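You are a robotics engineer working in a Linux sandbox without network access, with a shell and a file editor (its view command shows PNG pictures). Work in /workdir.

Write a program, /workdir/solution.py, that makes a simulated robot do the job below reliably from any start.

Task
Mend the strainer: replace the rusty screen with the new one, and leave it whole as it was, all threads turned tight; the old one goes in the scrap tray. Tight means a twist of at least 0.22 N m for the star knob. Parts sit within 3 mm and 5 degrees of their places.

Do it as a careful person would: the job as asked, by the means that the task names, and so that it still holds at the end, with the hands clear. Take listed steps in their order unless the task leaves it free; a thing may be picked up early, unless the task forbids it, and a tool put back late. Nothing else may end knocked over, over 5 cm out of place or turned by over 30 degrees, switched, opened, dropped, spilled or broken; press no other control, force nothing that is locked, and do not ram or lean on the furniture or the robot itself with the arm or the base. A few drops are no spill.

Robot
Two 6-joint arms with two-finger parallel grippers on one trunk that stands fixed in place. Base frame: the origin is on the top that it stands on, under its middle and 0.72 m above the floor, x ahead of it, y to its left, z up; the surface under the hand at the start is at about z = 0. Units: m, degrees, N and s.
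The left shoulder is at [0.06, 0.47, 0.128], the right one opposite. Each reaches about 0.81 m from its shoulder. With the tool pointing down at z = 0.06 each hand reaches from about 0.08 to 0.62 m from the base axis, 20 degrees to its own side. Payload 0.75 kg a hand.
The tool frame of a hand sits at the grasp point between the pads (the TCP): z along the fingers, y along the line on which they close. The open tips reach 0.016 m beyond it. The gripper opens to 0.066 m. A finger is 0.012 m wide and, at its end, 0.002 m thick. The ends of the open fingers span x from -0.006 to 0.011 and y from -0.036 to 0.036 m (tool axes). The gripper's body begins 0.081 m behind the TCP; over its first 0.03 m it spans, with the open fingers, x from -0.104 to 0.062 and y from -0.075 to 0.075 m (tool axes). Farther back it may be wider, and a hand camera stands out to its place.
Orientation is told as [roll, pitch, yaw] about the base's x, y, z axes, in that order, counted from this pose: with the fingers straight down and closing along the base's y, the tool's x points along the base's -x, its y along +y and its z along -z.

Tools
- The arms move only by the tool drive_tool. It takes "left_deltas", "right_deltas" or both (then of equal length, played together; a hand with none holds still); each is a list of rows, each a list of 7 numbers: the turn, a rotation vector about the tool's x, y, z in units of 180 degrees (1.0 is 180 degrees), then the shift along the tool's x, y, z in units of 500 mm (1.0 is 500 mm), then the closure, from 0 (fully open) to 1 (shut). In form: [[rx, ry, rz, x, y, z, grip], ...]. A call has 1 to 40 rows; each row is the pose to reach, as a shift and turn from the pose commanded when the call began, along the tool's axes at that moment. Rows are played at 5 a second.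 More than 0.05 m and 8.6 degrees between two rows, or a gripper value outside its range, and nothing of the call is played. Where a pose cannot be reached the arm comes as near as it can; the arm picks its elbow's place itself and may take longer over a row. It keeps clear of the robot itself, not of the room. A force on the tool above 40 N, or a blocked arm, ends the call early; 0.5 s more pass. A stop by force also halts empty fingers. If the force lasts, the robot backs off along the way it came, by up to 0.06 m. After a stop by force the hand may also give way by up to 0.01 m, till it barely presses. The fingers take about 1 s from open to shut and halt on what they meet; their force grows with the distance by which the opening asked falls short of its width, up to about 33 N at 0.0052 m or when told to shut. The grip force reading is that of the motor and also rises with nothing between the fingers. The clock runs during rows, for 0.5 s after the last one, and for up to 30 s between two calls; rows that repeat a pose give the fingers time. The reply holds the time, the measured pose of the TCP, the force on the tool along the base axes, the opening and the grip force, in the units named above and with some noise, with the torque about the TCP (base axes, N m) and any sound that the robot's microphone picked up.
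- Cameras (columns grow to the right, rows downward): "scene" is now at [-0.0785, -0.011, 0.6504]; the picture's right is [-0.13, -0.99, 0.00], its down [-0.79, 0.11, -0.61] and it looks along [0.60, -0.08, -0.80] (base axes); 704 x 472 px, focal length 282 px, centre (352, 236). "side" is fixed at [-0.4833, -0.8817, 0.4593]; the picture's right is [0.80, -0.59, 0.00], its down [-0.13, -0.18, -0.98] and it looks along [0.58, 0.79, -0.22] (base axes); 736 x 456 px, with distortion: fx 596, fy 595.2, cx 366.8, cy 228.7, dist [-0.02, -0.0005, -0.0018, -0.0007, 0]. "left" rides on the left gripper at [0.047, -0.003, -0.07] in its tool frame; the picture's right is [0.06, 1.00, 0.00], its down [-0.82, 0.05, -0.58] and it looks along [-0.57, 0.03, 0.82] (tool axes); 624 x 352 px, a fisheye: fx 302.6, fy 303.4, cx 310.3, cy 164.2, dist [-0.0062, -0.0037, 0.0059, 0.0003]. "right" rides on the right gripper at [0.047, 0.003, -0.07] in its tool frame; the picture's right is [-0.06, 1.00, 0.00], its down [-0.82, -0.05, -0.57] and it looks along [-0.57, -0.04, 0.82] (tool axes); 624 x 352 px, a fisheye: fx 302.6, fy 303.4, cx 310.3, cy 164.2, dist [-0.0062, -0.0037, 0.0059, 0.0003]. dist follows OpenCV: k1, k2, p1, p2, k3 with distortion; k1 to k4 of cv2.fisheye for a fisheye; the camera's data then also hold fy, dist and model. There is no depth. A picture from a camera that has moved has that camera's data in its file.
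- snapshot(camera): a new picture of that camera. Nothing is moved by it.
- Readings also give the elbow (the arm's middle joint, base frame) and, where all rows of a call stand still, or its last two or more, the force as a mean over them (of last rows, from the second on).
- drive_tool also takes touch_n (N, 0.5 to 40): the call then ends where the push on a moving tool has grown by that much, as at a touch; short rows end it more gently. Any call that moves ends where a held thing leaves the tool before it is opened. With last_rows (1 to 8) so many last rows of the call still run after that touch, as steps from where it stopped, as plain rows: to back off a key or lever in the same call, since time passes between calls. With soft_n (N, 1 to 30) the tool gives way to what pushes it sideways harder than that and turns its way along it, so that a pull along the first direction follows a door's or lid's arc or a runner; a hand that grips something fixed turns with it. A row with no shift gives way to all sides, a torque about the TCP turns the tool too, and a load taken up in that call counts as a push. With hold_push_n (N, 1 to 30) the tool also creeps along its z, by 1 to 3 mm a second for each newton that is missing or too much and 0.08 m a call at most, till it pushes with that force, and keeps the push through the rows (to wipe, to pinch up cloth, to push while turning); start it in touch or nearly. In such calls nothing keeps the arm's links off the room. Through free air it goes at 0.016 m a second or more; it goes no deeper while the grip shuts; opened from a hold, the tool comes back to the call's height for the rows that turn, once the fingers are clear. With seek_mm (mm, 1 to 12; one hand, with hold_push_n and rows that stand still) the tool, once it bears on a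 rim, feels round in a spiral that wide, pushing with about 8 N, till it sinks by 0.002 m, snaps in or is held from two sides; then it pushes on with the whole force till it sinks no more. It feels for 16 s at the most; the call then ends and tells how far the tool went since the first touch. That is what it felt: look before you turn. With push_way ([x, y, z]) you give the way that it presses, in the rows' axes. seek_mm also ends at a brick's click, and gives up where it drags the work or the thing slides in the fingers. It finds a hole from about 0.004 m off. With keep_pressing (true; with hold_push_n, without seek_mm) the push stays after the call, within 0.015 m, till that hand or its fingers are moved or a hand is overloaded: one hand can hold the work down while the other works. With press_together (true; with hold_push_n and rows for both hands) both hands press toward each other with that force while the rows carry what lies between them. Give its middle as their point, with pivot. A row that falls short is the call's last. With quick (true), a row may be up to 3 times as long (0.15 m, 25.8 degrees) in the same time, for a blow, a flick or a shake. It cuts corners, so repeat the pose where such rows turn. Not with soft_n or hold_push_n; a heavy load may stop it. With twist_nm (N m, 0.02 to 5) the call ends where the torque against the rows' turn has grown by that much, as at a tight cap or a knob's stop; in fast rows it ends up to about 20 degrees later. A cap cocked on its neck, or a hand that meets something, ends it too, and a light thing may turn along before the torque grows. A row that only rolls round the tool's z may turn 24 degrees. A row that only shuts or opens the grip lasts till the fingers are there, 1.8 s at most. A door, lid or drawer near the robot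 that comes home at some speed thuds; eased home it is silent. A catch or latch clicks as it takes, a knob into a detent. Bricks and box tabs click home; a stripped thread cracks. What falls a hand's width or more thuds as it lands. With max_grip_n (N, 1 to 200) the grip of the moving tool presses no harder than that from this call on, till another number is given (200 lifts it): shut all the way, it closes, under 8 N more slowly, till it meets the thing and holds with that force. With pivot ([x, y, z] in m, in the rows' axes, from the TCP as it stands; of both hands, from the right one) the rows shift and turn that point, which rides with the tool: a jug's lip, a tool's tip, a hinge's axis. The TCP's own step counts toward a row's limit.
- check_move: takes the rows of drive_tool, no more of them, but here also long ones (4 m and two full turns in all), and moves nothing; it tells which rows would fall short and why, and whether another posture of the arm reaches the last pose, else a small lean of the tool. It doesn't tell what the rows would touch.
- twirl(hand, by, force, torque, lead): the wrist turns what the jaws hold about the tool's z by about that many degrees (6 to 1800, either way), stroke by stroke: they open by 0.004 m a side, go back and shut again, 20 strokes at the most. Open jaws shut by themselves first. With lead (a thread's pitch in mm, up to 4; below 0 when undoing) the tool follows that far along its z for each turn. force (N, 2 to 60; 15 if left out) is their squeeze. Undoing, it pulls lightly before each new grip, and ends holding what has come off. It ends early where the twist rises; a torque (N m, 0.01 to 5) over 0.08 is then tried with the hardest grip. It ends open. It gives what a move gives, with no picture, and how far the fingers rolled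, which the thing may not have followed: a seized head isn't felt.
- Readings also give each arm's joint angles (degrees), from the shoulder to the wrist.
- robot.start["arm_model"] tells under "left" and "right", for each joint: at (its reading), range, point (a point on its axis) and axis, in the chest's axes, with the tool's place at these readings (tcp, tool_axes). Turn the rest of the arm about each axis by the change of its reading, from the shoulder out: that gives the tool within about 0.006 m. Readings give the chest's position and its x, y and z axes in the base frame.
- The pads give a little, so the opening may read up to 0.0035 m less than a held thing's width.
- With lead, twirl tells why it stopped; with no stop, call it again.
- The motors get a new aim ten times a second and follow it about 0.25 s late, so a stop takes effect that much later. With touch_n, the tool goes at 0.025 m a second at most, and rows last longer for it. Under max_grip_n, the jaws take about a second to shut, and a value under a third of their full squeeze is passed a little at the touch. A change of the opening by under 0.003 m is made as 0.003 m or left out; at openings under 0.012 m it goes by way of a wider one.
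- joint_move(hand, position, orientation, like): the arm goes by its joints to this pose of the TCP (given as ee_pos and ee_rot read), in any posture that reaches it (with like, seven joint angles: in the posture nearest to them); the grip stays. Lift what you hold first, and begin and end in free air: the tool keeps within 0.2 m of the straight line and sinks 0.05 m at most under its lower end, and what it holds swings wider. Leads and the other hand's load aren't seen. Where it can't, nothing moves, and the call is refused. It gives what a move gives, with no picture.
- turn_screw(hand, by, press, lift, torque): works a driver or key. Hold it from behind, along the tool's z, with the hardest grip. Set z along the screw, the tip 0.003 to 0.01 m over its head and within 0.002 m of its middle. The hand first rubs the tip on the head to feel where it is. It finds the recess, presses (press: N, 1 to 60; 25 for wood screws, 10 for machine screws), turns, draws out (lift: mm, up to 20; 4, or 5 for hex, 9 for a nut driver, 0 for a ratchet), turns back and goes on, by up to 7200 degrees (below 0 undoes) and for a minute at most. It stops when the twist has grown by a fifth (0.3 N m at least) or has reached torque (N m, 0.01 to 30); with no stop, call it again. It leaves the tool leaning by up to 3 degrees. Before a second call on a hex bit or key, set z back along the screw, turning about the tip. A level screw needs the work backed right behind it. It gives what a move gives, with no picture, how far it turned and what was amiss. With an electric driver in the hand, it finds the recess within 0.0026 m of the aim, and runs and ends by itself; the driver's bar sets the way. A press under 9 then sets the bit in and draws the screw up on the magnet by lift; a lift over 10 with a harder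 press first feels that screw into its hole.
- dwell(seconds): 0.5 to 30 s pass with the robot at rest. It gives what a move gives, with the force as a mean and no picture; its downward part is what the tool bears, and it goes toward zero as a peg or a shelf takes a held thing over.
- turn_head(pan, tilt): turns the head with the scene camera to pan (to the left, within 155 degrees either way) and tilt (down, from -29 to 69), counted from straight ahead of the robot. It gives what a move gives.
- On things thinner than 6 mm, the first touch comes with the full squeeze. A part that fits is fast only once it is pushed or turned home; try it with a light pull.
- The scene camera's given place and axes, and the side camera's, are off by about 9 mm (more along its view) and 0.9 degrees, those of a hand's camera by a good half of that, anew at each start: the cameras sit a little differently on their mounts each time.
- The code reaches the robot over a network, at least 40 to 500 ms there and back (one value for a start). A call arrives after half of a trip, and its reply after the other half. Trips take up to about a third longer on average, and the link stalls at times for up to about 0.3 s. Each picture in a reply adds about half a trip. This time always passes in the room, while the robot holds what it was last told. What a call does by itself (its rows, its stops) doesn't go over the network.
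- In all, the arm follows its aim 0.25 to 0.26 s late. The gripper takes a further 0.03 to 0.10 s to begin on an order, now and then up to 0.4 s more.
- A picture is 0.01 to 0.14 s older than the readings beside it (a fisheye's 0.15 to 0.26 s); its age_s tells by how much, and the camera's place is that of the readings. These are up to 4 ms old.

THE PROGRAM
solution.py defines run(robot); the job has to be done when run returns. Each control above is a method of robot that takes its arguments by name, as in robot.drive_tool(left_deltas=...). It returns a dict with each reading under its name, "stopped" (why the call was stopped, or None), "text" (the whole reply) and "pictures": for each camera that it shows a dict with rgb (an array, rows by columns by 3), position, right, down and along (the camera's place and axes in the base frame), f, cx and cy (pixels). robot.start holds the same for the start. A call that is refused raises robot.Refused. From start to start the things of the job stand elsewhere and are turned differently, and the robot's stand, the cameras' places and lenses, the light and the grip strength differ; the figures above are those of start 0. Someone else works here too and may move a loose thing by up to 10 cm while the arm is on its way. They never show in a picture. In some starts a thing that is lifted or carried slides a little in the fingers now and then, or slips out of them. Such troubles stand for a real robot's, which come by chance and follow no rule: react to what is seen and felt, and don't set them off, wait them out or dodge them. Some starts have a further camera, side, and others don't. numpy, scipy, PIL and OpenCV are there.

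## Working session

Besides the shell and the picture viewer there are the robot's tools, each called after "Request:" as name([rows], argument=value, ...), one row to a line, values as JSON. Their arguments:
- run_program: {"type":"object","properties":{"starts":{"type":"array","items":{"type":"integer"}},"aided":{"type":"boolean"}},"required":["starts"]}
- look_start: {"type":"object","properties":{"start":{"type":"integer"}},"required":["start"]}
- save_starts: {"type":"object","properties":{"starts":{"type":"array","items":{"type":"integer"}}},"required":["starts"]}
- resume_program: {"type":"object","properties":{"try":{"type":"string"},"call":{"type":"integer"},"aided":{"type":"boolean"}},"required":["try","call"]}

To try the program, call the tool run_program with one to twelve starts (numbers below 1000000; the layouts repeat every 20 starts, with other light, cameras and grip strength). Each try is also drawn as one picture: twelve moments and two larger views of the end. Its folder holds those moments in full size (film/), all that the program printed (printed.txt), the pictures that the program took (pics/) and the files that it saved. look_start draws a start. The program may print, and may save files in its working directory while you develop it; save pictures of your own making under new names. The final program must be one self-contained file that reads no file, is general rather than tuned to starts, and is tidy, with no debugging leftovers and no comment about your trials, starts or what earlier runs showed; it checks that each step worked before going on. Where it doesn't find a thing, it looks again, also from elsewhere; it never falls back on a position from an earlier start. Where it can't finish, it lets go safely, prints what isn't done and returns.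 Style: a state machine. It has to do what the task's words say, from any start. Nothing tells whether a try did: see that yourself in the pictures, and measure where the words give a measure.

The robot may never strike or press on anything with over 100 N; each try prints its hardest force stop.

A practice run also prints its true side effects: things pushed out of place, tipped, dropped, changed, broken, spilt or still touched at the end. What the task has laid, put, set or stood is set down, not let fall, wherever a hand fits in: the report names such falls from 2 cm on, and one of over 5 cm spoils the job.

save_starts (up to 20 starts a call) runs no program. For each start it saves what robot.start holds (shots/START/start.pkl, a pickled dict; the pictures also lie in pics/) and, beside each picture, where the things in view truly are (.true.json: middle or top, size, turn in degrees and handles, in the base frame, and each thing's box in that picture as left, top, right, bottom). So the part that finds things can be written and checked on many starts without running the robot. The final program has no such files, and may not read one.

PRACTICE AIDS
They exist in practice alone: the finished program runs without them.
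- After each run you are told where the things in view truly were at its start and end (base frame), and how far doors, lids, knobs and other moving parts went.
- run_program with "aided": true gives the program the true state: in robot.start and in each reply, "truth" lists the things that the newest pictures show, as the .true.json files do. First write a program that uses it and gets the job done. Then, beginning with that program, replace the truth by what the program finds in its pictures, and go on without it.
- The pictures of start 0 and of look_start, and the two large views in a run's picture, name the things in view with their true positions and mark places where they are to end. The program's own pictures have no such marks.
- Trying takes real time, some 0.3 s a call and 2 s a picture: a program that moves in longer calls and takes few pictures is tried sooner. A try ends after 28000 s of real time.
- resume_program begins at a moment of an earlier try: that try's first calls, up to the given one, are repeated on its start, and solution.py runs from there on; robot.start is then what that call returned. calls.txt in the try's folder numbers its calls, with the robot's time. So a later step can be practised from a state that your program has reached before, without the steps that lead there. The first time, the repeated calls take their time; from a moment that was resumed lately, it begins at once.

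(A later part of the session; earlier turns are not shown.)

```bash
cd /workdir; cat src/g_hand*
```

```text
# ---------------------------------------------------------------- handling

FINGERTIP = 0.016
CLUTTER_HEIGHT = 0.08
LIGHT_PULL = 19.0
LEVERS = np.array([0.4, 0.4, 0.35, 0.2, 0.2, 0.1])
SLIDING = sigmas([0.3, 1.0, 0.3], [0.6, 0.2, 5])


class Hand(Arm):
    """An arm that knows the bench and what it holds."""

    def __init__(self, robot, side, bench):
        super().__init__(robot, side)
        self.bench, self.held, self.grip, self.parked = bench, None, EYE, False
        self.chance = np.random.default_rng(0)

    @property
    def shoulder(self):
        return apply(self.base(self.errors), self.chain.pivots[0])

    @property
    def load(self):
        return placed(self.held.hull, self.tool @ self.grip) if self.held else []

    def look(self):
        view = self.picture()
        self.sight(view, self.bench.landmarks(), self.bench.surroundings() + self.load)
        return view

    # -- getting about

    def riders(self, width=None):
        """Points on the hand and its load; on the hand alone where an opening is given."""
        if width is not None or self.held is None:
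            return hand_points(width or self.width)
        return np.vstack([hand_points(self.width), apply(self.grip, self.held.points)])

    def hang(self, where):
        """How far the hand and its load reach down below the tool in a pose."""
        return where[2, 3] - apply(where, self.riders())[:, 2].min()

    def room(self, path, *without, width=None):
        """How near the hand, its load and the forearm come to anything along a path, or the palm to the table."""
        base, riders, hand, forearm = self.nudge @ self.base(self.errors), self.riders(width), [], []
        for joints in path:
            tool, pivots, _ = self.chain.forward(joints + self.errors[:6])
            hand.append(apply(base @ tool, riders))
            forearm.append(apply(base, np.linspace(pivots[2], pivots[4], 8)[2:]))
        return min(self.bench.clearance(np.vstack(hand), *without).min(), np.array(hand)[:, :len(PALM), 2].min(),
                   self.bench.clearance(np.vstack(forearm), *without).min() - 0.035)

    def drawn_in(self, target, height):
        """The joints for a pose raised to a height; drawn toward the shoulder and straightened as the reach needs."""
        inward = (self.shoulder - target[:3, 3]) * [1, 1, 0]
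        for where in [target] + [above(target[:3, 3], heading(target))] * int(lean(target) < 174):
            for share in np.arange(0, 0.3, 0.02):
                joints = self.posture(shift(*(share * inward)) @ raised(where, height - target[2, 3]))
                if joints is not None:
                    return joints
        return None

    def crossing(self, target, goal, margin):
        """The lowest free way up, across and down to a pose with these joints, or None."""
        start, needed = self.tool, min(margin, self.room([self.joints]), self.room([goal])) - 2 * MM
        lowest = max(start[2, 3], target[2, 3])
        if norm((target - start)[:2, 3]) > 0.02:
            lowest = max(lowest, CLUTTER_HEIGHT + max(self.hang(start), self.hang(target)))
        over_strainer = [pose(where[:3, :3], [0.02, 0, 0]) for where in (start, target)]
        for height in np.arange(lowest, max(0.37, lowest + MM), 0.02):
            for via in ([], over_strainer):
                corners = [self.drawn_in(where, height) for where in (start, *via, target)]
                if all(corner is not None for corner in corners):
                    path = self.subdivided([self.joints, *corners, goal])
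                    if self.room(path) >= needed:
                        return path
        return None

    def detour(self, goal, margin):
        """A way to these joints that is grown at random from both ends, gaining room and height; or None."""
        def measure(joints):
            tool = self.model_tool(joints, self.errors)
            return tool[:3, 3], self.room([joints]), tool[2, 3] - self.hang(tool)

        def free(joints):
            point, room, height = measure(joints)
            return (room + 2 * MM > min(margin, *(r + 0.05 * norm(point - p) for p, r, _ in ends)) and
                    height + 2 * MM > min(CLUTTER_HEIGHT, *(h + 0.7 * norm((point - p)[:2]) for p, _, h in ends)))

        def steps(start, aim):
            return np.linspace(start, aim, int(norm((aim - start) * LEVERS) / 0.012) + 2)[1:]

        def grow(tree, aim):
            branch = min(tree, key=lambda branch: norm((branch[-1] - aim) * LEVERS))
            for joints in itertools.takewhile(free, steps(branch[-1], aim)):
                branch = branch + [joints]
                tree.append(branch)
            return branch

        ends, trees = [measure(self.joints), measure(goal)], [[[self.joints]], [[goal]]]
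        for side in [0, 1] * 150:
            swing = self.chance.normal(0, np.radians([20, 15, 25, 5, 12, 70])) * self.chance.uniform(0.15, 1)
            swing[4] -= swing[1] + swing[2]
            near = trees[side][self.chance.integers(len(trees[side]))][-1]
            branch = grow(trees[side], np.clip(near + swing, *EASY_JOINTS))
            other = grow(trees[1 - side], branch[-1])
            if np.allclose(branch[-1], other[-1]):
                way, corners = (branch + other[::-1])[::-1 if side else 1], [self.joints]
                while len(way) > 1:
                    shortcuts = (i for i in range(len(way) - 1, 1, -3) if all(map(free, steps(way[0], way[i]))))
                    way = way[next(shortcuts, 1):]
                    corners.append(way[0])
                return self.subdivided(corners)
        return None

    def route(self, target, margin):
        """A way to a pose that keeps clear of everything, or None."""
        goal = self.posture(target)
        return None if goal is None else (self.crossing(target, goal, margin) or self.crossing(target, goal, margin / 2)
                                          or self.detour(goal, margin * 0.7))

    def subdivided(self, corners):
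        path = []
        for a, b in zip(corners, corners[1:]):
            length = norm((self.chain.forward(a)[0] - self.chain.forward(b)[0])[:3, 3])
            count = int(np.ceil(max(length / 0.025, np.degrees(np.abs(b - a).max()) / 7, 1)))
            path += list(np.linspace(a, b, count + 1)[1:]) + [b] * int(length > 0.02)
        return path

    def try_to_go(self, targets, margin=0.02):
        """Travel to the first of these poses to which there is a way. Gives that pose, or None."""
        for target in itertools.islice(targets, 8):
            path = self.route(target, margin)
            if path is not None:
                self.parked = False
                self.travel(path)
                self.nudge = EYE
                return target
        return None

    def go(self, targets, margin=0.02):
        target = self.try_to_go(targets, margin)
        if target is None:
            raise Trouble(f"the {self.side} hand finds no free way")
        return target

    def ranked(self, targets, lift=0.0, least_room=0.004, without=(), width=None):
        """Those poses that the hand can take and rise from; the roomy and near ones first."""
        choices = []
        for target in targets:
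            path = [self.posture(target)] + ([self.posture(raised(target, lift))] if lift else [])
            if all(joints is not None for joints in path):
                room = self.room(path, *without, width=width)
                if room > least_room:
                    strain = np.maximum(0, np.abs(path[0][2:]) - np.radians([145, 30, 110, 125])).sum()
                    effort = abs(path[0][5] - self.joints[5]) + 4 * strain
                    choices.append((effort - 300 * min(room - least_room, 0.016), target))
        return [target for _, target in sorted(choices, key=itemgetter(0))]

    def viewpoints(self, point, radius):
        """Poses from which the camera has a free view of what lies within a radius of a point."""
        def sees(tool):
            eye = apply(tool @ self.mount, np.zeros(3))
            distance = norm(point - eye)
            return cast(self.bench.scene(), eye, (point - eye)[None] / distance)[0][0] > distance - radius

        for back in (0, 0.04, 0.08, 0.12):
            tools = [above(point, yaw) @ shift(0.04 + back / 2, 0, -0.05 - 1.5 * radius - back)
                     for yaw in range(0, 360, 30)]
            tools = self.ranked([tool for tool in tools if sees(tool)], least_room=0.02)
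            if tools:
                return tools
        return []

    def rest_pose(self):
        return self.base_guess @ above((0.2, 0.36 if self.side == "left" else -0.36, 0.33), 0)

    def park(self):
        if self.parked:
            return
        if self.bench.overview is None:
            corners = [self.drawn_in(self.tool, max(self.tool[2, 3], 0.33)), self.posture(self.rest_pose())]
            self.travel(self.subdivided([self.joints] + [joints for joints in corners if joints is not None]))
        else:
            self.go([self.rest_pose()])
        self.parked = True

    def learn_errors(self):
        """Look at the strainer from several sides, until the arm knows where it truly is."""
        rolls = []
        while len(self.sightings) < 4:
            if self.closure:
                self.set_opening(OPEN_WIDTH)
            depth, margin = (0.2, 0.045) if len(self.sightings) < 2 else (0.15, 0.025)
            choices = []
            for yaw, further in itertools.product(range(0, 360, 20), (0, 0.05, 0.1, 0.15)):
                ahead = 0.03 + 0.045 * abs(np.sin(np.radians(yaw))) + further
                for tool in self.ranked([above((0, 0, 0.04), yaw) @ shift(ahead, 0, -depth)], least_room=margin):
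                    roll = self.posture(tool)[5]
                    novelty = min([abs(roll - other) for other in rolls] + [1.2])
                    choices.append((novelty - 4 * further - 0.1 * abs(roll - self.joints[5]), tool))
            if len(rolls) == 8 or not choices:
                raise Trouble(f"the {self.side} hand cannot make out the strainer")
            self.go([tool for _, tool in sorted(choices, key=lambda choice: -choice[0])], margin)
            self.look()
            rolls.append(self.joints[5])

    # -- holding

    def holds(self, part):
        return part.width - 3.5 * MM < self.width < 2 * part.radius + 3.5 * MM

    def still_holds(self):
        if self.held and not self.holds(self.held):
            self.held.last_seen, self.held = self.tool[:3, 3], None
        return self.held is not None

    def check_hold(self):
        part = self.held
        if not self.still_holds():
            raise Trouble(f"the {part.name} has slipped out")

    def regauge(self):
        """Find how far the held part has slid in the fingers. False where it does not look as it should."""
        part, view = self.held, self.look()
        tool = view.camera @ inv(self.mount)
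        slides = np.arange(-6, 18, 0.5)[:, None] * MM * tool[:3, 2]
        scores = likeness(view, view.slopes(1.2), placed(part.marks, tool @ self.grip), slides)
        start = shift(*slides[scores.argmax()]) @ tool
        fit = fit_part([view], part.marks, start, self.bench.scene(), SLIDING, (4, 3, 2, 2), offset=self.grip)
        if not fit.good:
            return False
        self.grip = inv(tool) @ fit.where @ self.grip
        return True

    def sink(self, target, stride):
        """Go down to a pose, pushing only lightly if something is in the way. Gives the height left."""
        aim = target
        for _ in range(2):
            if not self.follow(self.plan([aim], stride)):
                raise Trouble(f"the {self.side} hand met something: {self.reply['stopped']}")
            left = self.off(target)[2]
            if left < 1.5 * MM:
                break
            aim = raised(target, -min(left, 3 * MM))
        return left

    def rise(self, height, stride=0.008):
        tool = self.tool
        self.move(above(tool[:3, 3] + [0, 0, height], heading(tool)) if lean(tool) > 177 else raised(tool, height),
                  stride=stride)

    def back_off(self, height, most):
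        """Rise straight toward a height, as far as the reach allows."""
        for rise in np.arange(min(height - self.tool[2, 3], most), 0, -0.01):
            if self.posture(raised(self.tool, rise)) is not None:
                return self.rise(rise)

    def grasps(self, part, place):
        """The poses that the hand can take to grip a part as nearly from its top as there is room for."""
        slant = partial(part.slant, place)
        for _, grasps in itertools.groupby(sorted(part.grasps(place), key=slant), slant):
            tools = self.ranked(grasps, part.entry + 0.025, 0.001, self.bench.seated() if part.seated else [part],
                                part.opening)
            if tools:
                return part.as_taken(tools, place)
        return []

    def reach_for(self, part, grasp):
        """Bring the open fingers down round a part."""
        over = apply(part.place, part.points)[:, 2].max() + FINGERTIP + 0.014 - grasp[2, 3]
        self.set_opening(part.opening)
        self.go([raised(grasp, over)])
        view = self.look()
        if part.foot(part.place)[2] < ALOFT:
            found = self.bench.track(view, part)
            if found is None:
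                raise Trouble(f"the {part.name} is not where it was")
            part.place, wanted = found, grasp
            grasp = min(part.grasps(found), key=lambda tool: norm(to_vector(inv(wanted) @ tool)))
        self.settle(raised(grasp, over), 0.8 * MM)
        if self.sink(grasp, 0.006) > 4 * MM:
            raise Trouble(f"the fingers do not get down beside the {part.name}")

    def pick_up(self, part, grasp):
        self.reach_for(part, grasp)
        self.set_opening(0)
        if not self.holds(part):
            raise Trouble(f"the fingers missed the {part.name}")
        if not part.seated:
            across = (self.tool[:3, 3] - part.foot(part.place)) @ self.tool[:3, 1] * self.tool[:3, 1] * [1, 1, 0]
            part.place = shift(*across) @ part.place
        if part.stands:
            fit = fit_part([self.picture()], part.marks, part.place, self.bench.scene(part), ON_A_LEVEL, (8, 4, 2, 2))
            if not fit.good:
                raise Trouble(f"the {part.name} does not look right in the fingers")
            part.place = fit.where
        self.lift(part)

    def lift(self, part):
        self.held, self.grip = part, inv(self.tool) @ part.place
        if part.seated and not isinstance(part, Knob):
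            part.yaw_taken = heading(self.tool)
        foot = part.foot(part.place)[2]
        height = part.seat[2, 3] + part.entry + 0.022 - foot if foot > ALOFT else 0.02
        part.place, part.seated, part.vain_attempts = None, False, 0
        self.rise(max(height, 0.006), 0.005)
        self.check_hold()

    def let_go(self):
        """Open the fingers and rise clear of the part, which stays where it is."""
        part, self.held = self.held, None
        part.place = self.tool @ self.grip
        self.set_opening(part.opening)
        self.rise(apply(part.place, part.points)[:, 2].max() + FINGERTIP + 0.025 - self.tool[2, 3])

    def landings(self, part, grip, spots, *without):
        """Tool poses that set a held part down on one of these spots, in the most upright rest that they can.

        A part that cannot be stood up at once is laid so that the next grip gets nearer to its top.
        """
        def leads_on(place):
            return any(part.slant(place, tool) < max(rest - 30, 45) for tool in self.grasps(part, place)[:1])

        def touching_down(tilt):
            tool = above(np.zeros(3), 90) @ turn("y", tilt)
            return shift(*-part.foot(tool @ grip)) @ tool

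        slant = np.degrees(np.arctan2(grip[0, 2], -grip[2, 2]))
        for rest, slack in itertools.product(part.rests, (0, 10, 20)):
            tilt = slant - np.copysign(rest, slant)
            level = touching_down(tilt - np.copysign(slack, tilt))
            at_rest = inv(level) @ touching_down(tilt) @ grip
            if slack <= abs(tilt) and min(apply(level, FINGER_ENDS)[:, 2].min(),
                                          apply(level, PALM)[:, 2].min() - 0.012) > 0:
                for spot in spots:
                    tools = self.ranked([where @ level for where in part.turned(spot)], 0.07, 0.012, without,
                                        part.opening)
                    yield from itertools.islice(
                        (tool for tool in tools if rest in part.upright or leads_on(tool @ at_rest)), 1)

    def has_room_for(self, part):
        grip = inv(above((0, 0, part.grip_height), 90))
        return any(True for _ in self.landings(part, grip, self.bench.free_spots(part, self.shoulder)))

    def hover(self, spots, height, *without):
        """Bring the held part over the first of these spots that the hand can get to. Gives the pose for landing."""
        over = self.go(raised(tool, height) for tool in self.landings(self.held, self.grip, spots, *without))
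        self.settle(over, 2 * MM)
        self.check_hold()
        place = raised(over @ self.grip, -height)
        if lean(place) < 20:
            self.regauge()
        return place @ inv(self.grip)

    def put_down(self, landing):
        self.follow(self.plan([raised(landing, -2.5 * MM)], 0.004))
        self.check_hold()
        self.let_go()

    def put_aside(self):
        self.put_down(self.hover(self.bench.free_spots(self.held, self.shoulder), 0.02))

    # -- fitting

    def insert(self, seat):
        """Lower the held part into its seat, feeling round for it where it does not go in at once."""
        part = self.held
        entry = part.seat[2, 3] + part.entry - seat[2, 3]
        tools = self.ranked([where @ inv(self.grip) for where in part.turned(seat)], entry + 0.025, -0.002,
                            self.bench.seated(), part.opening)
        over = self.go(raised(tool, entry + 0.022) for tool in part.as_taken(tools, seat))
        self.lower_into(raised(over, -entry - 0.022) @ self.grip, entry)

    def lower_into(self, seat, entry):
        part = self.held
        for dx, dy in [(0, 0), (0, 0), (1, 0), (-1, 0), (0, 1), (0, -1)]:
            self.check_hold()
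            if not self.regauge():
                raise Trouble(f"the {part.name} has shifted in the fingers")
            target = shift(dx * MM, dy * MM) @ seat @ inv(self.grip)
            self.settle(raised(target, entry + 0.004), 0.3 * MM, self.grip)
            entered = entry < 0.01 or self.sink(raised(target, entry - 0.008), 0.002) < 4 * MM
            if entered:
                self.follow(self.plan([raised(target, -2 * MM)], 0.002))
                self.check_hold()
                if self.off(seat @ inv(self.grip))[2] > 2.5 * MM:
                    self.regauge()
                if self.off(seat @ inv(self.grip))[2] < 3 * MM:
                    return
            self.move(raised(seat @ inv(self.grip), entry + 0.012), stride=0.005)
        raise Trouble(f"the {part.name} does not go into its seat")

    # -- turning

    def sweep(self, point):
        """The lowest and highest yaw between which the hand is free to roll over a point."""
        joints = self.posture(above(point, heading(self.tool)))
        if joints is None:
            joints = self.posture(above(point, heading(self.tool) + 180))
        if joints is None:
            raise Trouble(f"the {self.side} hand cannot reach the knob")
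        middle = np.r_[joints[:5], 0]
        way = np.sign(self.chain.forward(middle)[2][5, 2])
        rolls = np.arange(-165, 166, 5)
        free = [self.room([np.r_[joints[:5], way * np.radians(roll)]], *self.bench.seated(), width=0.05) > 0.015
                for roll in rolls]
        runs = [list(run) for is_free, run in itertools.groupby(zip(rolls, free), lambda pair: pair[1]) if is_free]
        run = max(runs, key=len, default=[])
        if len(run) < 28:
            raise Trouble("there is no room to turn the knob")
        yaw = heading(self.model_tool(middle, self.errors))
        return yaw + run[0][0], yaw + run[-1][0]

    def tug(self):
        """Pull lightly at what the fingers hold. True where it stays fast; the pull is then taken off again."""
        start, command = self.tool, self.command
        moved = self.follow(self.plan([raised(start, 0.006)], 0.003))
        for _ in range(8):
            if not moved or self.force[2] < -LIGHT_PULL:
                break
            if self.off(start)[2] > 0.008:
                return False
            moved = self.nudge_by([shift(z=-0.003)])
        self.drive([command])
        return True

    def tighten(self, twist):
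        """Turn on in small steps until the twist is there. False where the wrist runs out of turn before."""
        twists = []
        while len(twists) < 24 and abs(self.commanded[5]) < np.radians(168):
            self.nudge_by([turn("z", 2.5)] * 3)
            twists.append(self.twist)
            if len(twists) > 1 and np.mean(twists[-2:]) > twist:
                return True
        return False

    def wind_back(self, degrees):
        self.set_opening(0.05)
        self.nudge_by(rolled(degrees, 22))

    def centre_on(self, target):
        for _ in range(3):
            if norm(self.off(target) * [1, 1, 0.5]) > 1.2 * MM:
                self.move(target)


def rolled(degrees, step):
    """Steps that roll the tool anticlockwise, as seen from above."""
    count = int(np.ceil(abs(degrees) / step))
    return [turn("z", -degrees * i / count) for i in range(1, count + 1)]
```

```bash
cd /workdir; cat src/h_job*
```

```text
# ---------------------------------------------------------------- the job

HEAD_POSES = [(5, 62), (-15, 56), (25, 56), (5, 48), (5, 69)]
TIGHT_TWIST = 0.42
MOST_FAILURES = 10


class Job:
    """The steps of the job. Each may be begun again after trouble, and raises Trouble unless it has worked."""

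    def __init__(self, robot):
        self.robot, self.bench, self.head, self.head_base = robot, Bench(), None, EYE
        self.hands = [Hand(robot, side, self.bench) for side in ("left", "right")]
        self.hand = self.hands[0]

    def use(self, hand):
        for other in self.hands:
            if other is not hand:
                other.park()
        self.hand = hand
        hand.learn_errors()
        self.bench.base = hand.base(hand.errors)
        return hand

    def nearest_hands(self, *places):
        return sorted(self.hands, key=lambda hand: max(norm(place[:2, 3] - hand.shoulder[:2]) for place in places))

    # -- finding things

    def overviews(self, most=None):
        for head in HEAD_POSES[:most]:
            self.withdraw()
            if head != self.head:
                self.robot.turn_head(pan=head[0], tilt=head[1])
                self.robot.dwell(seconds=0.5)
                self.head = head
            picture = self.robot.snapshot(camera="scene")["pictures"]["scene"]
            yield View(picture, self.head_base @ camera_pose(picture))

    def close_views(self, hands, point, radius, count):
        """Views of a point from up to so many sides, by the first of these hands that gets any."""
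        views = []
        for hand in hands:
            if not views and hand.viewpoints(point, radius):
                self.use(hand).set_opening(OPEN_WIDTH)
                tools = hand.viewpoints(point, radius)
                while len(views) < count and (reached := hand.try_to_go(tools)) is not None:
                    views.append(hand.look())
                    tools = [tool for tool in tools if abs(wrap(heading(tool) - heading(reached))) > 75]
        return views

    def survey(self):
        bench = self.bench
        if bench.overview is None:
            self.find_strainer()
        for thing in (bench.leaflet, bench.tray, bench.new_screen):
            if thing.place is None:
                thing.place = next(self.hunt(thing), None)
            if thing.place is None:
                raise Trouble(f"the {thing.name} is not to be found")

    def find_strainer(self):
        for view in self.overviews():
            score, where = search([view], partial(placed, BODY), [turn("z", yaw) for yaw in range(-90, 90, 15)],
                                  np.array([0.25, 0, 0]), 0.3, 1.8)[0]
            fit = fit_part([view], BODY, where, [], sigmas([0.01, 0.01, 10], [10, 10, 0.01]), (5, 3, 2, 2))
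            if score > 0.3 and fit.share > 0.35:
                self.bench.base = self.head_base = inv(fit.where)
                self.bench.overview, view.camera = view, self.head_base @ view.camera
                for hand in self.hands:
                    hand.base_guess = self.bench.base
                return
        raise Trouble("the strainer is not to be seen")

    def scan(self, thing, centre):
        """Yields where a thing may lie, as a hand sees it from high over a point of the table."""
        for view in self.close_views(self.nearest_hands(shift(*centre)), np.r_[centre[:2], 0.13], 0.05, 1):
            yield from self.bench.spot(view, thing, thing.standing + thing.lying[::2], centre, 0.2)

    def hunt(self, thing):
        """Look all over the table for a thing, from the head and then with the hands. Yields where it may be."""
        bench = self.bench
        for view in self.overviews(None if thing is bench.leaflet else 2):
            middle = np.array([0.2 if thing is bench.leaflet else 0.05, 0, 0])
            yield from bench.spot(view, thing, thing.standing, middle, 0.42)
        for centre in sorted(disc(0.42, 0.16), key=lambda centre: norm(centre - thing.last_seen)):
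            if thing is not bench.leaflet and apply(inv(bench.base), centre)[0] > -0.1:
                yield from self.scan(thing, centre)

    def near_guesses(self, thing):
        """Yields where a thing may be: where it was, on the strainer if it slipped out there, or near by."""
        if thing.place is not None:
            thing.last_seen = thing.place[:3, 3]
            yield thing.place
        if isinstance(thing, Part) and norm(thing.last_seen[:2]) < 0.08:
            yield raised(thing.seat, thing.entry)
        yield from self.scan(thing, thing.last_seen)

    def examine(self, thing, guess, goals):
        """Look at a guess from several sides. Gives the merit of the likeliest pose there, that pose and a view."""
        thing.place, top = guess, np.r_[thing.foot(guess)[:2], apply(guess, thing.points)[:, 2].max()]
        views = self.close_views(self.nearest_hands(guess, *goals), top, thing.radius, 3)
        find = (*self.bench.identify(views, thing), views[0]) if views else (0, guess, None)
        thing.place = None
        return find

    def locate(self, thing, *goals):
        """Make sure how a thing lies. Gives a view that shows it."""
        examined = []
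        for guesses in itertools.chain([self.near_guesses(thing)], ([guess] for guess in self.hunt(thing))):
            finds = []
            for guess in guesses:
                if all(norm(thing.foot(guess) - foot) > 0.012 for foot in examined):
                    examined.append(thing.foot(guess))
                    finds.append(self.examine(thing, guess, goals))
                    if finds[-1][0] > SURE:
                        break
            merit, where, view = max(finds, key=itemgetter(0), default=(0, None, None))
            if merit > LIKELY:
                thing.place = where
                return view
        raise Trouble(f"the {thing.name} is not to be found")

    # -- moving parts

    def take(self, part, hands):
        """Pick a part up with the first of these hands that can; in another way after each vain attempt."""
        attempt, part.vain_attempts = part.vain_attempts, part.vain_attempts + 1
        hands = [hand for hand in hands if hand.grasps(part, part.place)]
        for hand in hands[::-1] if attempt % 4 == 3 else hands:
            grasps = self.use(hand).grasps(part, part.place)
            if grasps:
                hand.pick_up(part, grasps[max(0, attempt - 1) % len(grasps)])
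                return hand
        raise Trouble(f"there is no way to grip the {part.name}")

    def put_in_order(self, part, *goals):
        """See that a loose part stands upright on the table; tip it up grip by grip where it has fallen over."""
        for _ in range(8):
            self.locate(part, *goals)
            if part.stands:
                return
            if isinstance(part, Knob) and part.over_seat:
                part.seated, part.turns = True, 0
                self.unscrew(part)
            else:
                self.take(part, self.nearest_hands(part.place)).put_aside()
        raise Trouble(f"the {part.name} cannot be stood up")

    def set_aside(self, hand):
        part = hand.held
        hand.put_aside()
        found = self.bench.track(hand.look(), part)
        part.place = part.place if found is None else found
        if found is None or not part.stands:
            raise Trouble(f"the {part.name} does not stand where it was put")

    def remove(self, part):
        if part.seated:
            hands = sorted(self.nearest_hands(part.seat), key=lambda hand: not hand.has_room_for(part))
            self.set_aside(self.take(part, hands))
        else:
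            self.put_in_order(part)

    def scrapped(self):
        return self.bench.tray_floor(self.locate(self.bench.tray))[1] > 0.04

    def scrap(self):
        tray, part = self.bench.tray, self.bench.old_screen
        if self.scrapped() and not part.seated:
            return
        if not part.seated:
            self.put_in_order(part, tray.place)
        hand = self.take(part, self.nearest_hands(part.place, tray.place))
        landing = hand.hover([raised(tray.place, TRAY_FLOOR)], tray.height + 0.015, tray)
        if self.bench.tray_floor(hand.look(), hand.load)[0] < 0.8:
            raise Trouble("the scrap tray is not under the hand")
        hand.put_down(landing)
        if not self.scrapped():
            raise Trouble("the rusty screen is not in the scrap tray")

    def fetch(self, part):
        """Get a part into a hand from straight above, ready for its seat."""
        self.put_in_order(part, part.seat)
        hand = self.take(part, self.nearest_hands(part.place, part.seat))
        if lean(hand.tool) < 174:
            raise Trouble(f"the {part.name} is gripped askew")
        return hand

    def fit(self, part):
        hand = self.fetch(part)
        hand.insert(part.seat)
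        hand.let_go()
        if not self.bench.sits(hand.look(), part):
            raise Trouble(f"the {part.name} does not sit in its place")
        part.place, part.seated = part.seat, True

    # -- the knobs

    def grasp_knob(self, knob, undo):
        """Bring the open fingers round a knob on its stud. Gives the hand, its yaw and the limits of its yaw."""
        knob.place = knob.on_thread
        self.locate(knob)
        if not knob.over_seat:
            knob.seated = False
            raise Trouble(f"the {knob.name} has fallen off its stud")
        low, high = self.hand.sweep(knob.grasp_on_thread(0)[:3, 3])
        flat = heading(knob.place) + 90
        yaw = low + (flat - low) % 60 if undo else high - (high - flat) % 60
        knob.place = knob.on_thread @ turn("z", yaw - 90)
        self.hand.reach_for(knob, knob.grasp_on_thread(yaw))
        return self.hand, yaw, low, high

    def unscrew(self, knob):
        if not knob.seated:
            return self.put_in_order(knob)
        hand, yaw, _, high = self.grasp_knob(knob, undo=True)
        knob.tight, stroke = False, (high - yaw) // 60 * 60
        while True:
            hand.centre_on(knob.grasp_on_thread(yaw))
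            hand.set_opening(0)
            if not hand.holds(knob):
                raise Trouble(f"the fingers missed the {knob.name}")
            if knob.turns == 0 and not hand.tug():
                break
            if not hand.nudge_by(rolled(stroke, 8 if knob.turns >= knob.THREAD else 20)):
                raise Trouble(f"the {knob.name} does not turn")
            knob.turns -= stroke
            knob.place = knob.on_thread @ turn("z", heading(hand.tool) - 90)
            if knob.turns <= 0 and not hand.tug():
                break
            if knob.turns < -1500:
                knob.turns = 0
                raise Trouble(f"the {knob.name} does not come off")
            hand.wind_back(-stroke)
        knob.place = raised(knob.place, hand.tool[2, 3] - knob.grip_height - knob.place[2, 3])
        hand.lift(knob)
        self.set_aside(hand)

    def start_thread(self, knob):
        """Set a knob on its stud and turn it until it holds against a light pull."""
        hand = self.fetch(knob)
        knob.turns = 0
        low, high = hand.sweep(knob.grasp_on_thread(0)[:3, 3])
        entry, stroke = knob.seat[2, 3] + knob.entry - knob.on_thread[2, 3], (high - low - 20) // 60 * 60
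        seat = knob.on_thread @ turn("z", high - heading(inv(hand.grip)))
        hand.go([raised(seat @ inv(hand.grip), entry + 0.022)])
        for _ in range(3):
            hand.lower_into(seat, entry)
            hand.nudge_by(rolled(-stroke, 10))
            hand.check_hold()
            if hand.tug():
                hand.held, knob.place, knob.seated, knob.turns = None, seat, True, stroke
                hand.wind_back(stroke)
                return hand, high, low, high
            hand.rise(0.012)
            hand.nudge_by(rolled(stroke, 22))
        raise Trouble(f"the {knob.name} does not catch its thread")

    def screw_on(self, knob):
        if knob.seated and knob.turns <= 0:
            self.unscrew(knob)
        hand, yaw, low, high = self.grasp_knob(knob, undo=False) if knob.seated else self.start_thread(knob)
        free_twists = []
        while not knob.tight:
            hand.centre_on(knob.grasp_on_thread(yaw))
            hand.set_opening(0)
            if not hand.holds(knob):
                raise Trouble(f"the fingers missed the {knob.name}")
            stroke, start = (yaw - low - 20) // 60 * 60, heading(hand.command)
            nearly_home = knob.turns + stroke > knob.THREAD - 360
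            hand.nudge_by(rolled(-stroke, 6 if nearly_home else 16), twist_nm=0.15)
            free_twist = np.median(free_twists) if free_twists else 0.06
            if hand.reply["stopped"] or hand.twist > free_twist + 0.12:
                knob.tight = hand.tighten(free_twist + TIGHT_TWIST)
            elif not nearly_home:
                free_twists.append(hand.twist)
            turned = round(start - heading(hand.command) + 15) % 360 - 15
            knob.turns += turned
            if knob.turns > knob.THREAD + 1500:
                knob.turns = knob.THREAD
                raise Trouble(f"the {knob.name} does not get tight")
            back = 0 if knob.tight else (high + 1 - yaw + turned) // 60 * 60
            hand.wind_back(back)
            yaw += back - turned
        hand.rise(0.05)
        if knob.turns < knob.THREAD - 720:
            self.unscrew(knob)
            raise Trouble(f"the {knob.name} jams before it is down")
        knob.place, knob.turns = knob.seat, knob.THREAD

    # -- trouble and the end

    def recover(self):
        """Get the working hand empty and up into free air."""
        hand = self.hand
        if hand.parked or self.bench.overview is None:
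            return
        if hand.still_holds():
            hand.back_off(0.19, 0.02)
            hand.put_aside()
        else:
            hand.set_opening(max(hand.width, 0.05))
            hand.back_off(0.17, 0.045)

    def put_back(self):
        """Leave what the hand still holds in its seat on the strainer."""
        hand, part = self.hand, self.hand.held
        if part:
            hand.insert(part.on_thread if isinstance(part, Knob) else part.seat)
            hand.let_go()

    def withdraw(self):
        for hand in self.hands:
            hand.park()


def steps_of(job):
    bench = job.bench
    return [("look over the bench", job.survey),
            *((f"unscrew the {knob.name}", partial(job.unscrew, knob)) for knob in bench.knobs[::-1]),
            ("lift off the clamp bar", partial(job.remove, bench.bar)),
            ("lift off the cover", partial(job.remove, bench.cover)),
            ("scrap the rusty screen", job.scrap),
            ("put in the new screen", partial(job.fit, bench.new_screen)),
            ("put on the cover", partial(job.fit, bench.cover)),
            ("put on the clamp bar", partial(job.fit, bench.bar)),
            *((f"screw on the {knob.name}", partial(job.screw_on, knob)) for knob in bench.knobs),
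            ("take the hands away", job.withdraw)]


class State(enum.Enum):
    WORKING, RECOVERING, GIVING_UP, FINISHED = range(4)


def succeeds(robot, action):
    try:
        action()
    except (Trouble, robot.Refused) as trouble:
        print(f"trouble: {trouble}")
        return False
    return True


def run(robot):
    job = Job(robot)
    steps, state, failures = steps_of(job), State.WORKING, 0
    while state is not State.FINISHED:
        if state is State.GIVING_UP:
            for action in (job.recover, job.put_back, job.withdraw):
                succeeds(robot, action)
            print("not done: " + "; ".join(name for name, _ in steps))
            state = State.FINISHED
        elif not succeeds(robot, job.recover if state is State.RECOVERING else steps[0][1]):
            failures += 1
            state = State.RECOVERING if failures < MOST_FAILURES else State.GIVING_UP
        elif state is State.RECOVERING:
            state = State.WORKING
        else:
            print(f"done: {steps[0][0]}")
            steps, failures = steps[1:], 0
            state = State.WORKING if steps else State.FINISHED
```

```bash
cd /workdir; cat dev/trace.py dev/inject.py dev/hook.py dev/ed.py dev/t40.py dev/t51.py; ls dev runs
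```

```text
# ---- dev trace
import time, traceback
_job = {}
def _truth_of(h, part):
    names = {'cover': 'strainer cover'}.get(part.name, 'star knob' if 'knob' in part.name else part.name)
    for e in h.robot.log[::-1][:10]:
        t = [x for x in truth(e[2], names) if 'centre' in x] if 'truth' in e[2] else []
        if t and 'c' in _job: return [((np.array(x['centre']) - _job['c']) * 1000).round().astype(int).tolist() + [x['yaw'], x['tilt']] for x in t]
def P(r, *a):
    if r.live: print(len(r.log) - 1, 't%d' % _job.get('clock', 0), *a, file=_job['f'], flush=True)
def wrap_m(cls, name, fn):
    old = getattr(cls, name); static = isinstance(cls.__dict__[name], staticmethod)
    def g(*a, **k):
        out = old(*a, **k); fn(out, *a, **k); return out
    setattr(cls, name, staticmethod(g) if static else g)
def mm(x): return None if x is None else (np.asarray(x) * 1000).round(1)
def pz(w): return None if w is None else f'{mm(w[:3, 3])} h{heading(w):.1f} l{lean(w):.1f}'
class Late(BaseException): pass
LIMIT = 2800
def _read(out, s, reply):
    _job['clock'] = reply.get('clock', 0)
    if _job['clock'] > LIMIT: raise Late()
wrap_m(Arm, 'read', _read)
wrap_m(Arm, 'settle', lambda o, s, t, w, p=EYE, **k: P(s.robot, 'settle', mm(s.off(t, p)), np.degrees(s.sag).round(1)))
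wrap_m(Hand, 'try_to_go', lambda o, s, *a, **k: P(s.robot, s.side, 'go', pz(o), 'off', o is not None and mm(s.off(o)), 'w', s.width, np.degrees(s.joints).round()))
wrap_m(Bench, 'tray_floor', lambda o, s, *a: P(_job['r'], 'tray_floor', np.round(o, 3)))
wrap_m(Job, 'screw_on', lambda o, s, k: P(_job['r'], 'screwed', k.name))
wrap_m(Hand, 'tighten', lambda o, s, t: P(s.robot, 'tighten', o, t, [k.turns for k in s.bench.knobs]))
wrap_m(Hand, 'let_go', lambda o, s: P(s.robot, 'let go', pz(s.tool)))
wrap_m(Hand, 'sink', lambda o, s, t, *a: P(s.robot, 'sink', mm(s.off(t)), 'F', s.reply[s.side + '_ft_force']))
wrap_m(Hand, 'lift', lambda o, s, p: P(s.robot, 'lift', p.name, 'grip', pz(s.grip), 'w', s.width))
wrap_m(Hand, 'regauge', lambda o, s: P(s.robot, 'regauge', o, pz(s.grip), 'part', pz(s.tool @ s.grip), _truth_of(s, s.held)))
wrap_m(Hand, 'lower_into', lambda o, s, seat, e: P(s.robot, 'in seat', mm((s.tool @ s.grip - seat)[:3, 3]), 'F', s.reply[s.side + '_ft_force'], _truth_of(s, s.held)))
wrap_m(Hand, 'sweep', lambda o, s, p: P(s.robot, 'sweep', np.round(o)))
wrap_m(Hand, 'tug', lambda o, s: P(s.robot, 'tug', o, pz(s.tool)))
wrap_m(Arm, 'nudge_by', lambda o, s, st, **k: ('twist_nm' in k or len(st) == 3) and P(s.robot, 'twist', s.twist, 'yaw %.1f' % heading(s.tool), mm(s.tool[:3, 3]), s.force, (s.reply['stopped'] or '')[:80], _truth_of(s, _job['job'].bench.knobs[0])))
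_spot = Bench.spot
def spot(s, v, t, *a):
    _job['scores'] = []; o = _spot(s, v, t, *a)
    P(_job['r'], 'spot', t.name, [pz(x) for x in o], _job.get('scores'), _truth_of(_job['job'].hand, t)); return o
Bench.spot = spot
_track = Bench.track
def track(*a):
    _job['scores'] = []; return _track(*a)
Bench.track = track
wrap_m(Bench, 'track', lambda o, s, v, t: P(_job['r'], 'track', t.name, pz(o), _job.get('scores'), _job.get('fit'), _truth_of(_job['job'].hand, t)))
wrap_m(Bench, 'rate', lambda o, s, v, t, w: o[0] > .5 and P(_job['r'], '  rate', t.name, len(v), '%.2f' % o[0], mm(t.middle(o[1])), 'h%.0f l%.0f' % (heading(o[1]), lean(o[1]))))
wrap_m(Job, 'locate', lambda o, s, t, *a: P(_job['r'], 'located', t.name, mm(t.middle(t.place)), 'h%.0f l%.0f' % (heading(t.place), lean(t.place)), _truth_of(s.hand, t)))
wrap_m(Hand, 'detour', lambda o, s, *a: P(s.robot, 'detour', o and len(o)))
wrap_m(Arm, 'sight', lambda o, s, *a: P(s.robot, 'sight', o, _job.get('fit'), 'nudge', mm((s.nudge @ s.tool - s.tool)[:3, 3])))
wrap_m(Job, '__init__', lambda o, s, r: _job.update(job=s))
_search, _fit_pose, _run = search, fit_pose, run
def search(*a):
    o = _search(*a); _job.setdefault('scores', []).append(o and round(float(o[0][0]), 2)); return o
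def fit_pose(*a):
    o = _fit_pose(*a); _job['fit'] = (o.agreeing, round(o.share, 2)); return o
_print = print
def print(*a, **k):
    if 'file' in k: return _print(*a, **k)
    if _job['r'].live:
        if not a[0].startswith('done'): _print(len(_job['r'].log) - 1, *a)
        P(_job['r'], '##', *a)
_views = []
def _look(v, s):
    d = dict(v.__dict__); d.pop('image'); d.pop('rgb'); d['blocked'] = np.packbits(d['blocked'], axis=1)
    _views.append(dict(call=len(s.robot.log) - 1, view=d, side=s.side, tool=s.tool, base=s.bench.base, held=s.held and s.held.name, grip=s.grip,
                       things={t.name: (t.place, getattr(t, 'seated', False)) for t in s.bench.things}))
wrap_m(Hand, 'look', _look)
wrap_m(Bench, 'sits', lambda o, s, v, p: P(_job['r'], 'sits', p.name, o, _job.get('fit'), _truth_of(_job['job'].hand, p)))
REPLAY = (None, 0)
def run(robot):
    r = _job['r'] = Logged(robot, *REPLAY); _job['f'] = open('trace.txt', 'w'); t0 = time.time()
    t = truth(r.start, 'strainer cover')
    if t: _job['c'] = np.array(t[0]['centre']) * [1, 1, 0]
    try: _run(r)
    except Late: _print('LATE')
    except Exception: _print(traceback.format_exc()[-400:])
    finally:
        r.save(); pickle.dump(_views, open('views.pkl', 'wb')); _print('calls', len(r.log), 'clock', _job.get('clock'), 'real %d' % (time.time() - t0), 'cpu %d' % time.process_time())
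# ---- dev fault injection: the fingers are opened by chance during a carry
import random
_inj = dict(left=None, n=0)
_lift = Hand.lift
def _planned_lift(s, part):
    if 'rng' not in _inj: _inj['rng'] = random.Random(int(np.abs(np.array(s.robot.start['left_ee_pos'])).sum() * 1e5) + SEED)
    r = _inj['rng']; p = CHANCE.get(part.name.split()[-1], 0)
    _inj['left'] = r.uniform(0.01, 0.16) if r.random() < p and _inj['n'] < MOST and not _inj.get('busy') else None
    return _lift(s, part)
Hand.lift = _planned_lift
_pio = Job.put_in_order
def _put_in_order(s, *a):
    _inj['busy'] = True
    try: return _pio(s, *a)
    finally: _inj['busy'] = False
Job.put_in_order = _put_in_order
def _drive_tool(s, **kw):
    key = 'left_deltas' if 'left_deltas' in kw else 'right_deltas'; h = _job['job'].hands[key[0] == 'r']
    if _inj['left'] is not None and h.held:
        rows = kw[key]; P_ = np.vstack([np.zeros(3), np.array(rows)[:, 3:6] * 0.5]); d = np.cumsum(norm(np.diff(P_, axis=0), axis=1))
        if d[-1] > _inj['left']:
            k = int(np.argmax(d > _inj['left'])); n = len(rows); rows = [list(x) for x in rows[:min(k + 3, 33)]]; rows += [list(rows[-1]) for _ in range(7)]
            for x in rows[k:k + 3]: x[6] = max(0.0, 1 - (h.held.width + 0.014) / 0.066)
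            kw[key] = rows; _inj['left'] = None; _inj['n'] += 1; print('INJECT', h.held.name, 'row', k, 'of', n)
            out = Logged.__getattr__(s, 'drive_tool')(**kw); out['stopped'] = 'injected'; return out
        else: _inj['left'] -= d[-1]
    return Logged.__getattr__(s, 'drive_tool')(**kw)
Logged.drive_tool = _drive_tool
SEED, MOST, CHANCE = 0, 3, dict(knob=0.4, bar=0.2, cover=0.4, screen=0.5)


# ---- dev hook
import pickle
np.set_printoptions(precision=2, suppress=True, linewidth=200)
class Logged:
    def __init__(s, robot, replay=None, upto=0):
        s._r = robot; s.Refused = robot.Refused
        s.old = pickle.load(open(f'/workdir/runs/{replay}/log.pkl', 'rb'))[:upto + 1] if replay else [('start', {}, robot.start)]
        s.start = s.old[0][2]; s.log = s.old[:1]
    @property
    def live(s): return len(s.log) >= len(s.old)
    def __getattr__(s, name):
        def f(**kw):
            if not s.live:
                e = s.old[len(s.log)]; assert e[0] == name, (len(s.log), e[0], name)
                s.log.append(e); return e[2]
            out = getattr(s._r, name)(**kw); s.log.append((name, kw, out)); return out
        return f
    def save(s): pickle.dump(s.log, open('log.pkl', 'wb'))
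def show(a, tag='', more=''):
    if not a.robot.live: return
    l = a.reply; h = a.side; T = a.tool
    print(len(a.robot.log) - 1, tag, (T[:3, 3] * 1000).round(1), 'tilt', np.degrees(T[:2, 2]).round(1), 'yaw', round(heading(T), 1), 'F', l[h + '_ft_force'], 'Tz', l[h + '_torque'][2], 'w', l[h + '_width'], l['stopped'] or '', extra(l), more)
def extra(reply):
    skip = ('left_', 'right_', 'chest', 'head', 'clock', 'left j', 'right j', 'stopped')
    return ' | '.join(x for x in reply['text'].split('\n') if not x.startswith(skip))
def truth(reply, name):
    return [t for t in reply.get('truth', {}).get('things', []) if t['name'] == name] if isinstance(reply.get('truth'), dict) else [t for t in reply.get('truth', []) if t['name'] == name]
def tr(reply, name): return [(t['centre'], t['yaw'], t['tilt']) for t in truth(reply, name) if 'centre' in t]
def roll(a, yaw, step=20, **kw):
    d = heading(a.tool) - yaw
    d = d if abs(d) > 1e-3 else 1e-3
    n = int(np.ceil(abs(d) / step))
    return a.nudge_by([turn('z', d * (i + 1) / n) for i in range(n)], **kw)
def sub(f,a,b):
    f='/workdir/'+f; s=open(f).read(); assert s.count(a)==1,(f,a,s.count(a)); open(f,'w').write(s.replace(a,b))
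def cut(f,a,b,new):
    f='/workdir/'+f; s=open(f).read(); i=s.index(a); j=s.index(b,i+1) if b else len(s); open(f,'w').write(s[:i]+new+s[j:])
from vw import *
import time
def setup(run, call, side='left'):
    log=pickle.load(open(f'runs/{run}/log.pkl','rb'))
    class R: start=log[0][2]
    for e,v,b in load(run):
        if e['call']>=call: break
    b.overview=View(log[0][2]['pictures']['scene'], b.base@camera_pose(log[0][2]['pictures']['scene']))
    h=Hand(R,side,b); h.base_guess=b.base; h.width=0.066
    return e,v,b,h
def rep(h,tag,target):
    t=time.time(); goal=h.posture(target)
    c=h.crossing(target,goal,0.01); t1=time.time()
    p=c or h.detour(goal,0.014)
    print(tag,'cross' if c else 'detour' if p else 'NONE',p and len(p),'room',round(h.room([h.joints])*1e3),round(h.room([goal])*1e3),p and round(h.room(p)*1e3),'t',round(t1-t,1),round(time.time()-t1,1))
    return p
if __name__=='__main__':
    e,v,b,h=setup('025_start113',261); h.joints=h.posture(e['tool']); k=b.cover; k.place=shift(-.2204,.0709)
    G=h.grasps(k,k.place); print(len(G))
    for g in G[:4]:
        p=rep(h,pz(g),raised(g,.033))
        if p:
            for j in p[::3]: print('   ',pz(h.model_tool(j,h.errors)))
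    e,v,b,h=setup('025_start101',175); print({t.name:pz(t.place) for t in b.things})
    b.cover.place=shift(.1,.398)
    for yaw in range(0,360,30):
        j=h.posture(above((.1,.398,.075),yaw))
        if j is None: continue
        h.joints=j; rep(h,yaw,h.rest_pose())
from vw import *
import time
P=pickle.load(open('dev/surveys2.pkl','rb'))
k=int(sys.argv[1])
for n,(view,b,true,T) in list(P.items())[k::2]:
    t=time.time()
    post=[raised(turn('z',y),h) for y in range(-40,41,4) for h in (-.024,-.008,.008,.024)]
    m=search([view],partial(placed,LEAFLET),post,np.array([.3,0,0]),.25,1.8)
    score,w=m[0]
    f=fit_part([view],LEAFLET,w,b.scene(),sigmas([.5,.5,5],15),(5,4,3,2,2))
    eye=view.camera[:3,3]; C=shift(*-eye*f.where[2,3]/eye[2]); L=C@f.where
    print(n,'%.2f'%score,'h',round(w[2,3]*1e3),round(f.where[2,3]*1e3),'fit',f.agreeing,'%.2f'%f.share,'err',((L-true)[:2,3]*1e3).round(),round(heading(L)-heading(true),1),'lean %.1f'%lean(L),'t %.0f'%(time.time()-t),flush=True)
dev:
V14.pkl
V15.pkl
ba.py
ba8.pkl
ba8b.pkl
base.py
calls.py
e1.py
e10.py
e11.py
e12.py
e13.py
e14.py
e2.py
e3.py
e4.py
e5.py
e6.py
e7.py
e8.py
e9.py
ed.py
geo.py
grab.py
hook.py
inject.py
kin.py
lib.py
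model.py
mont.py
moved.py
odd.pkl
off.py
poses8.pkl
rep.py
show.py
sol_023.py
src_020
src_023
src_027
surveys.pkl
surveys2.pkl
t1.py
t10.py
t11.py
t12.py
t13.py
t14.py
t15.py
t16.py
t17.py
t18.py
t19.py
t2.py
t20.py
t21.py
t22.py
t23.py
t24.py
t25.py
t26.py
t27.py
t28.py
t3.py
t30.py
t31.py
t32.py
t33.py
t34.py
t35.py
t36.py
t37.py
t38.py
t4.py
t40.py
t41.py
t42.py
t43.py
t44.py
t45.py
t46.py
t47.py
t48.py
t49.py
t5.py
t50.py
t51.py
t6.py
t7.py
t8.py
t9.py
tr.sh
trace.py
views_020_start0.pkl
views_020_start16.pkl
views_020_start2.pkl
views_020_start7.pkl
views_020_start9.pkl
views_021_start12.pkl
views_021_start7.pkl
vis.py
vw.py
x1.py

runs:
002_start7
003_start7
004_start8
005_start15
005_start7
006_start2
007_start2
008_start8
009_start8
010_start8
011_start21
011_start44
011_start8
012_start8
013_start44
013_start8
014_start8
015_start8
016_start6
016_start8
017_start0
017_start1
017_start2
017_start6
017_start8
017_start9
018_start0
018_start12
018_start2
018_start3
018_start4
018_start6
018_start8
018_start9
019_start0
019_start10
019_start11
019_start12
019_start13
019_start14
019_start3
019_start4
019_start5
019_start6
019_start7
019_start9
020_start0
020_start15
020_start16
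020_start17
020_start18
020_start19
020_start2
020_start4
020_start5
020_start6
020_start7
020_start9
021_start1
021_start10
021_start12
021_start3
021_start6
021_start7
022_start0
022_start11
022_start13
022_start14
022_start2
022_start4
022_start6
022_start8
023_start0
023_start11
023_start13
023_start14
023_start17
023_start19
023_start2
023_start4
023_start5
023_start6
023_start8
023_start9
024_start100
024_start101
024_start102
024_start103
024_start104
024_start105
024_start106
024_start107
024_start108
024_start109
024_start110
024_start111
025_start101
025_start112
025_start113
025_start114
025_start115
025_start116
025_start117
025_start118
025_start119
025_start121
025_start126
025_start128
026_start101
026_start113
026_start114
026_start120
026_start122
026_start123
026_start125
026_start126
026_start127
026_start129
026_start130
026_start131
027_start101
027_start113
027_start114
027_start126
028_start132
028_start133
028_start134
028_start135
028_start136
028_start137
028_start138
028_start139
028_start140
028_start142
028_start143
028_start146
```

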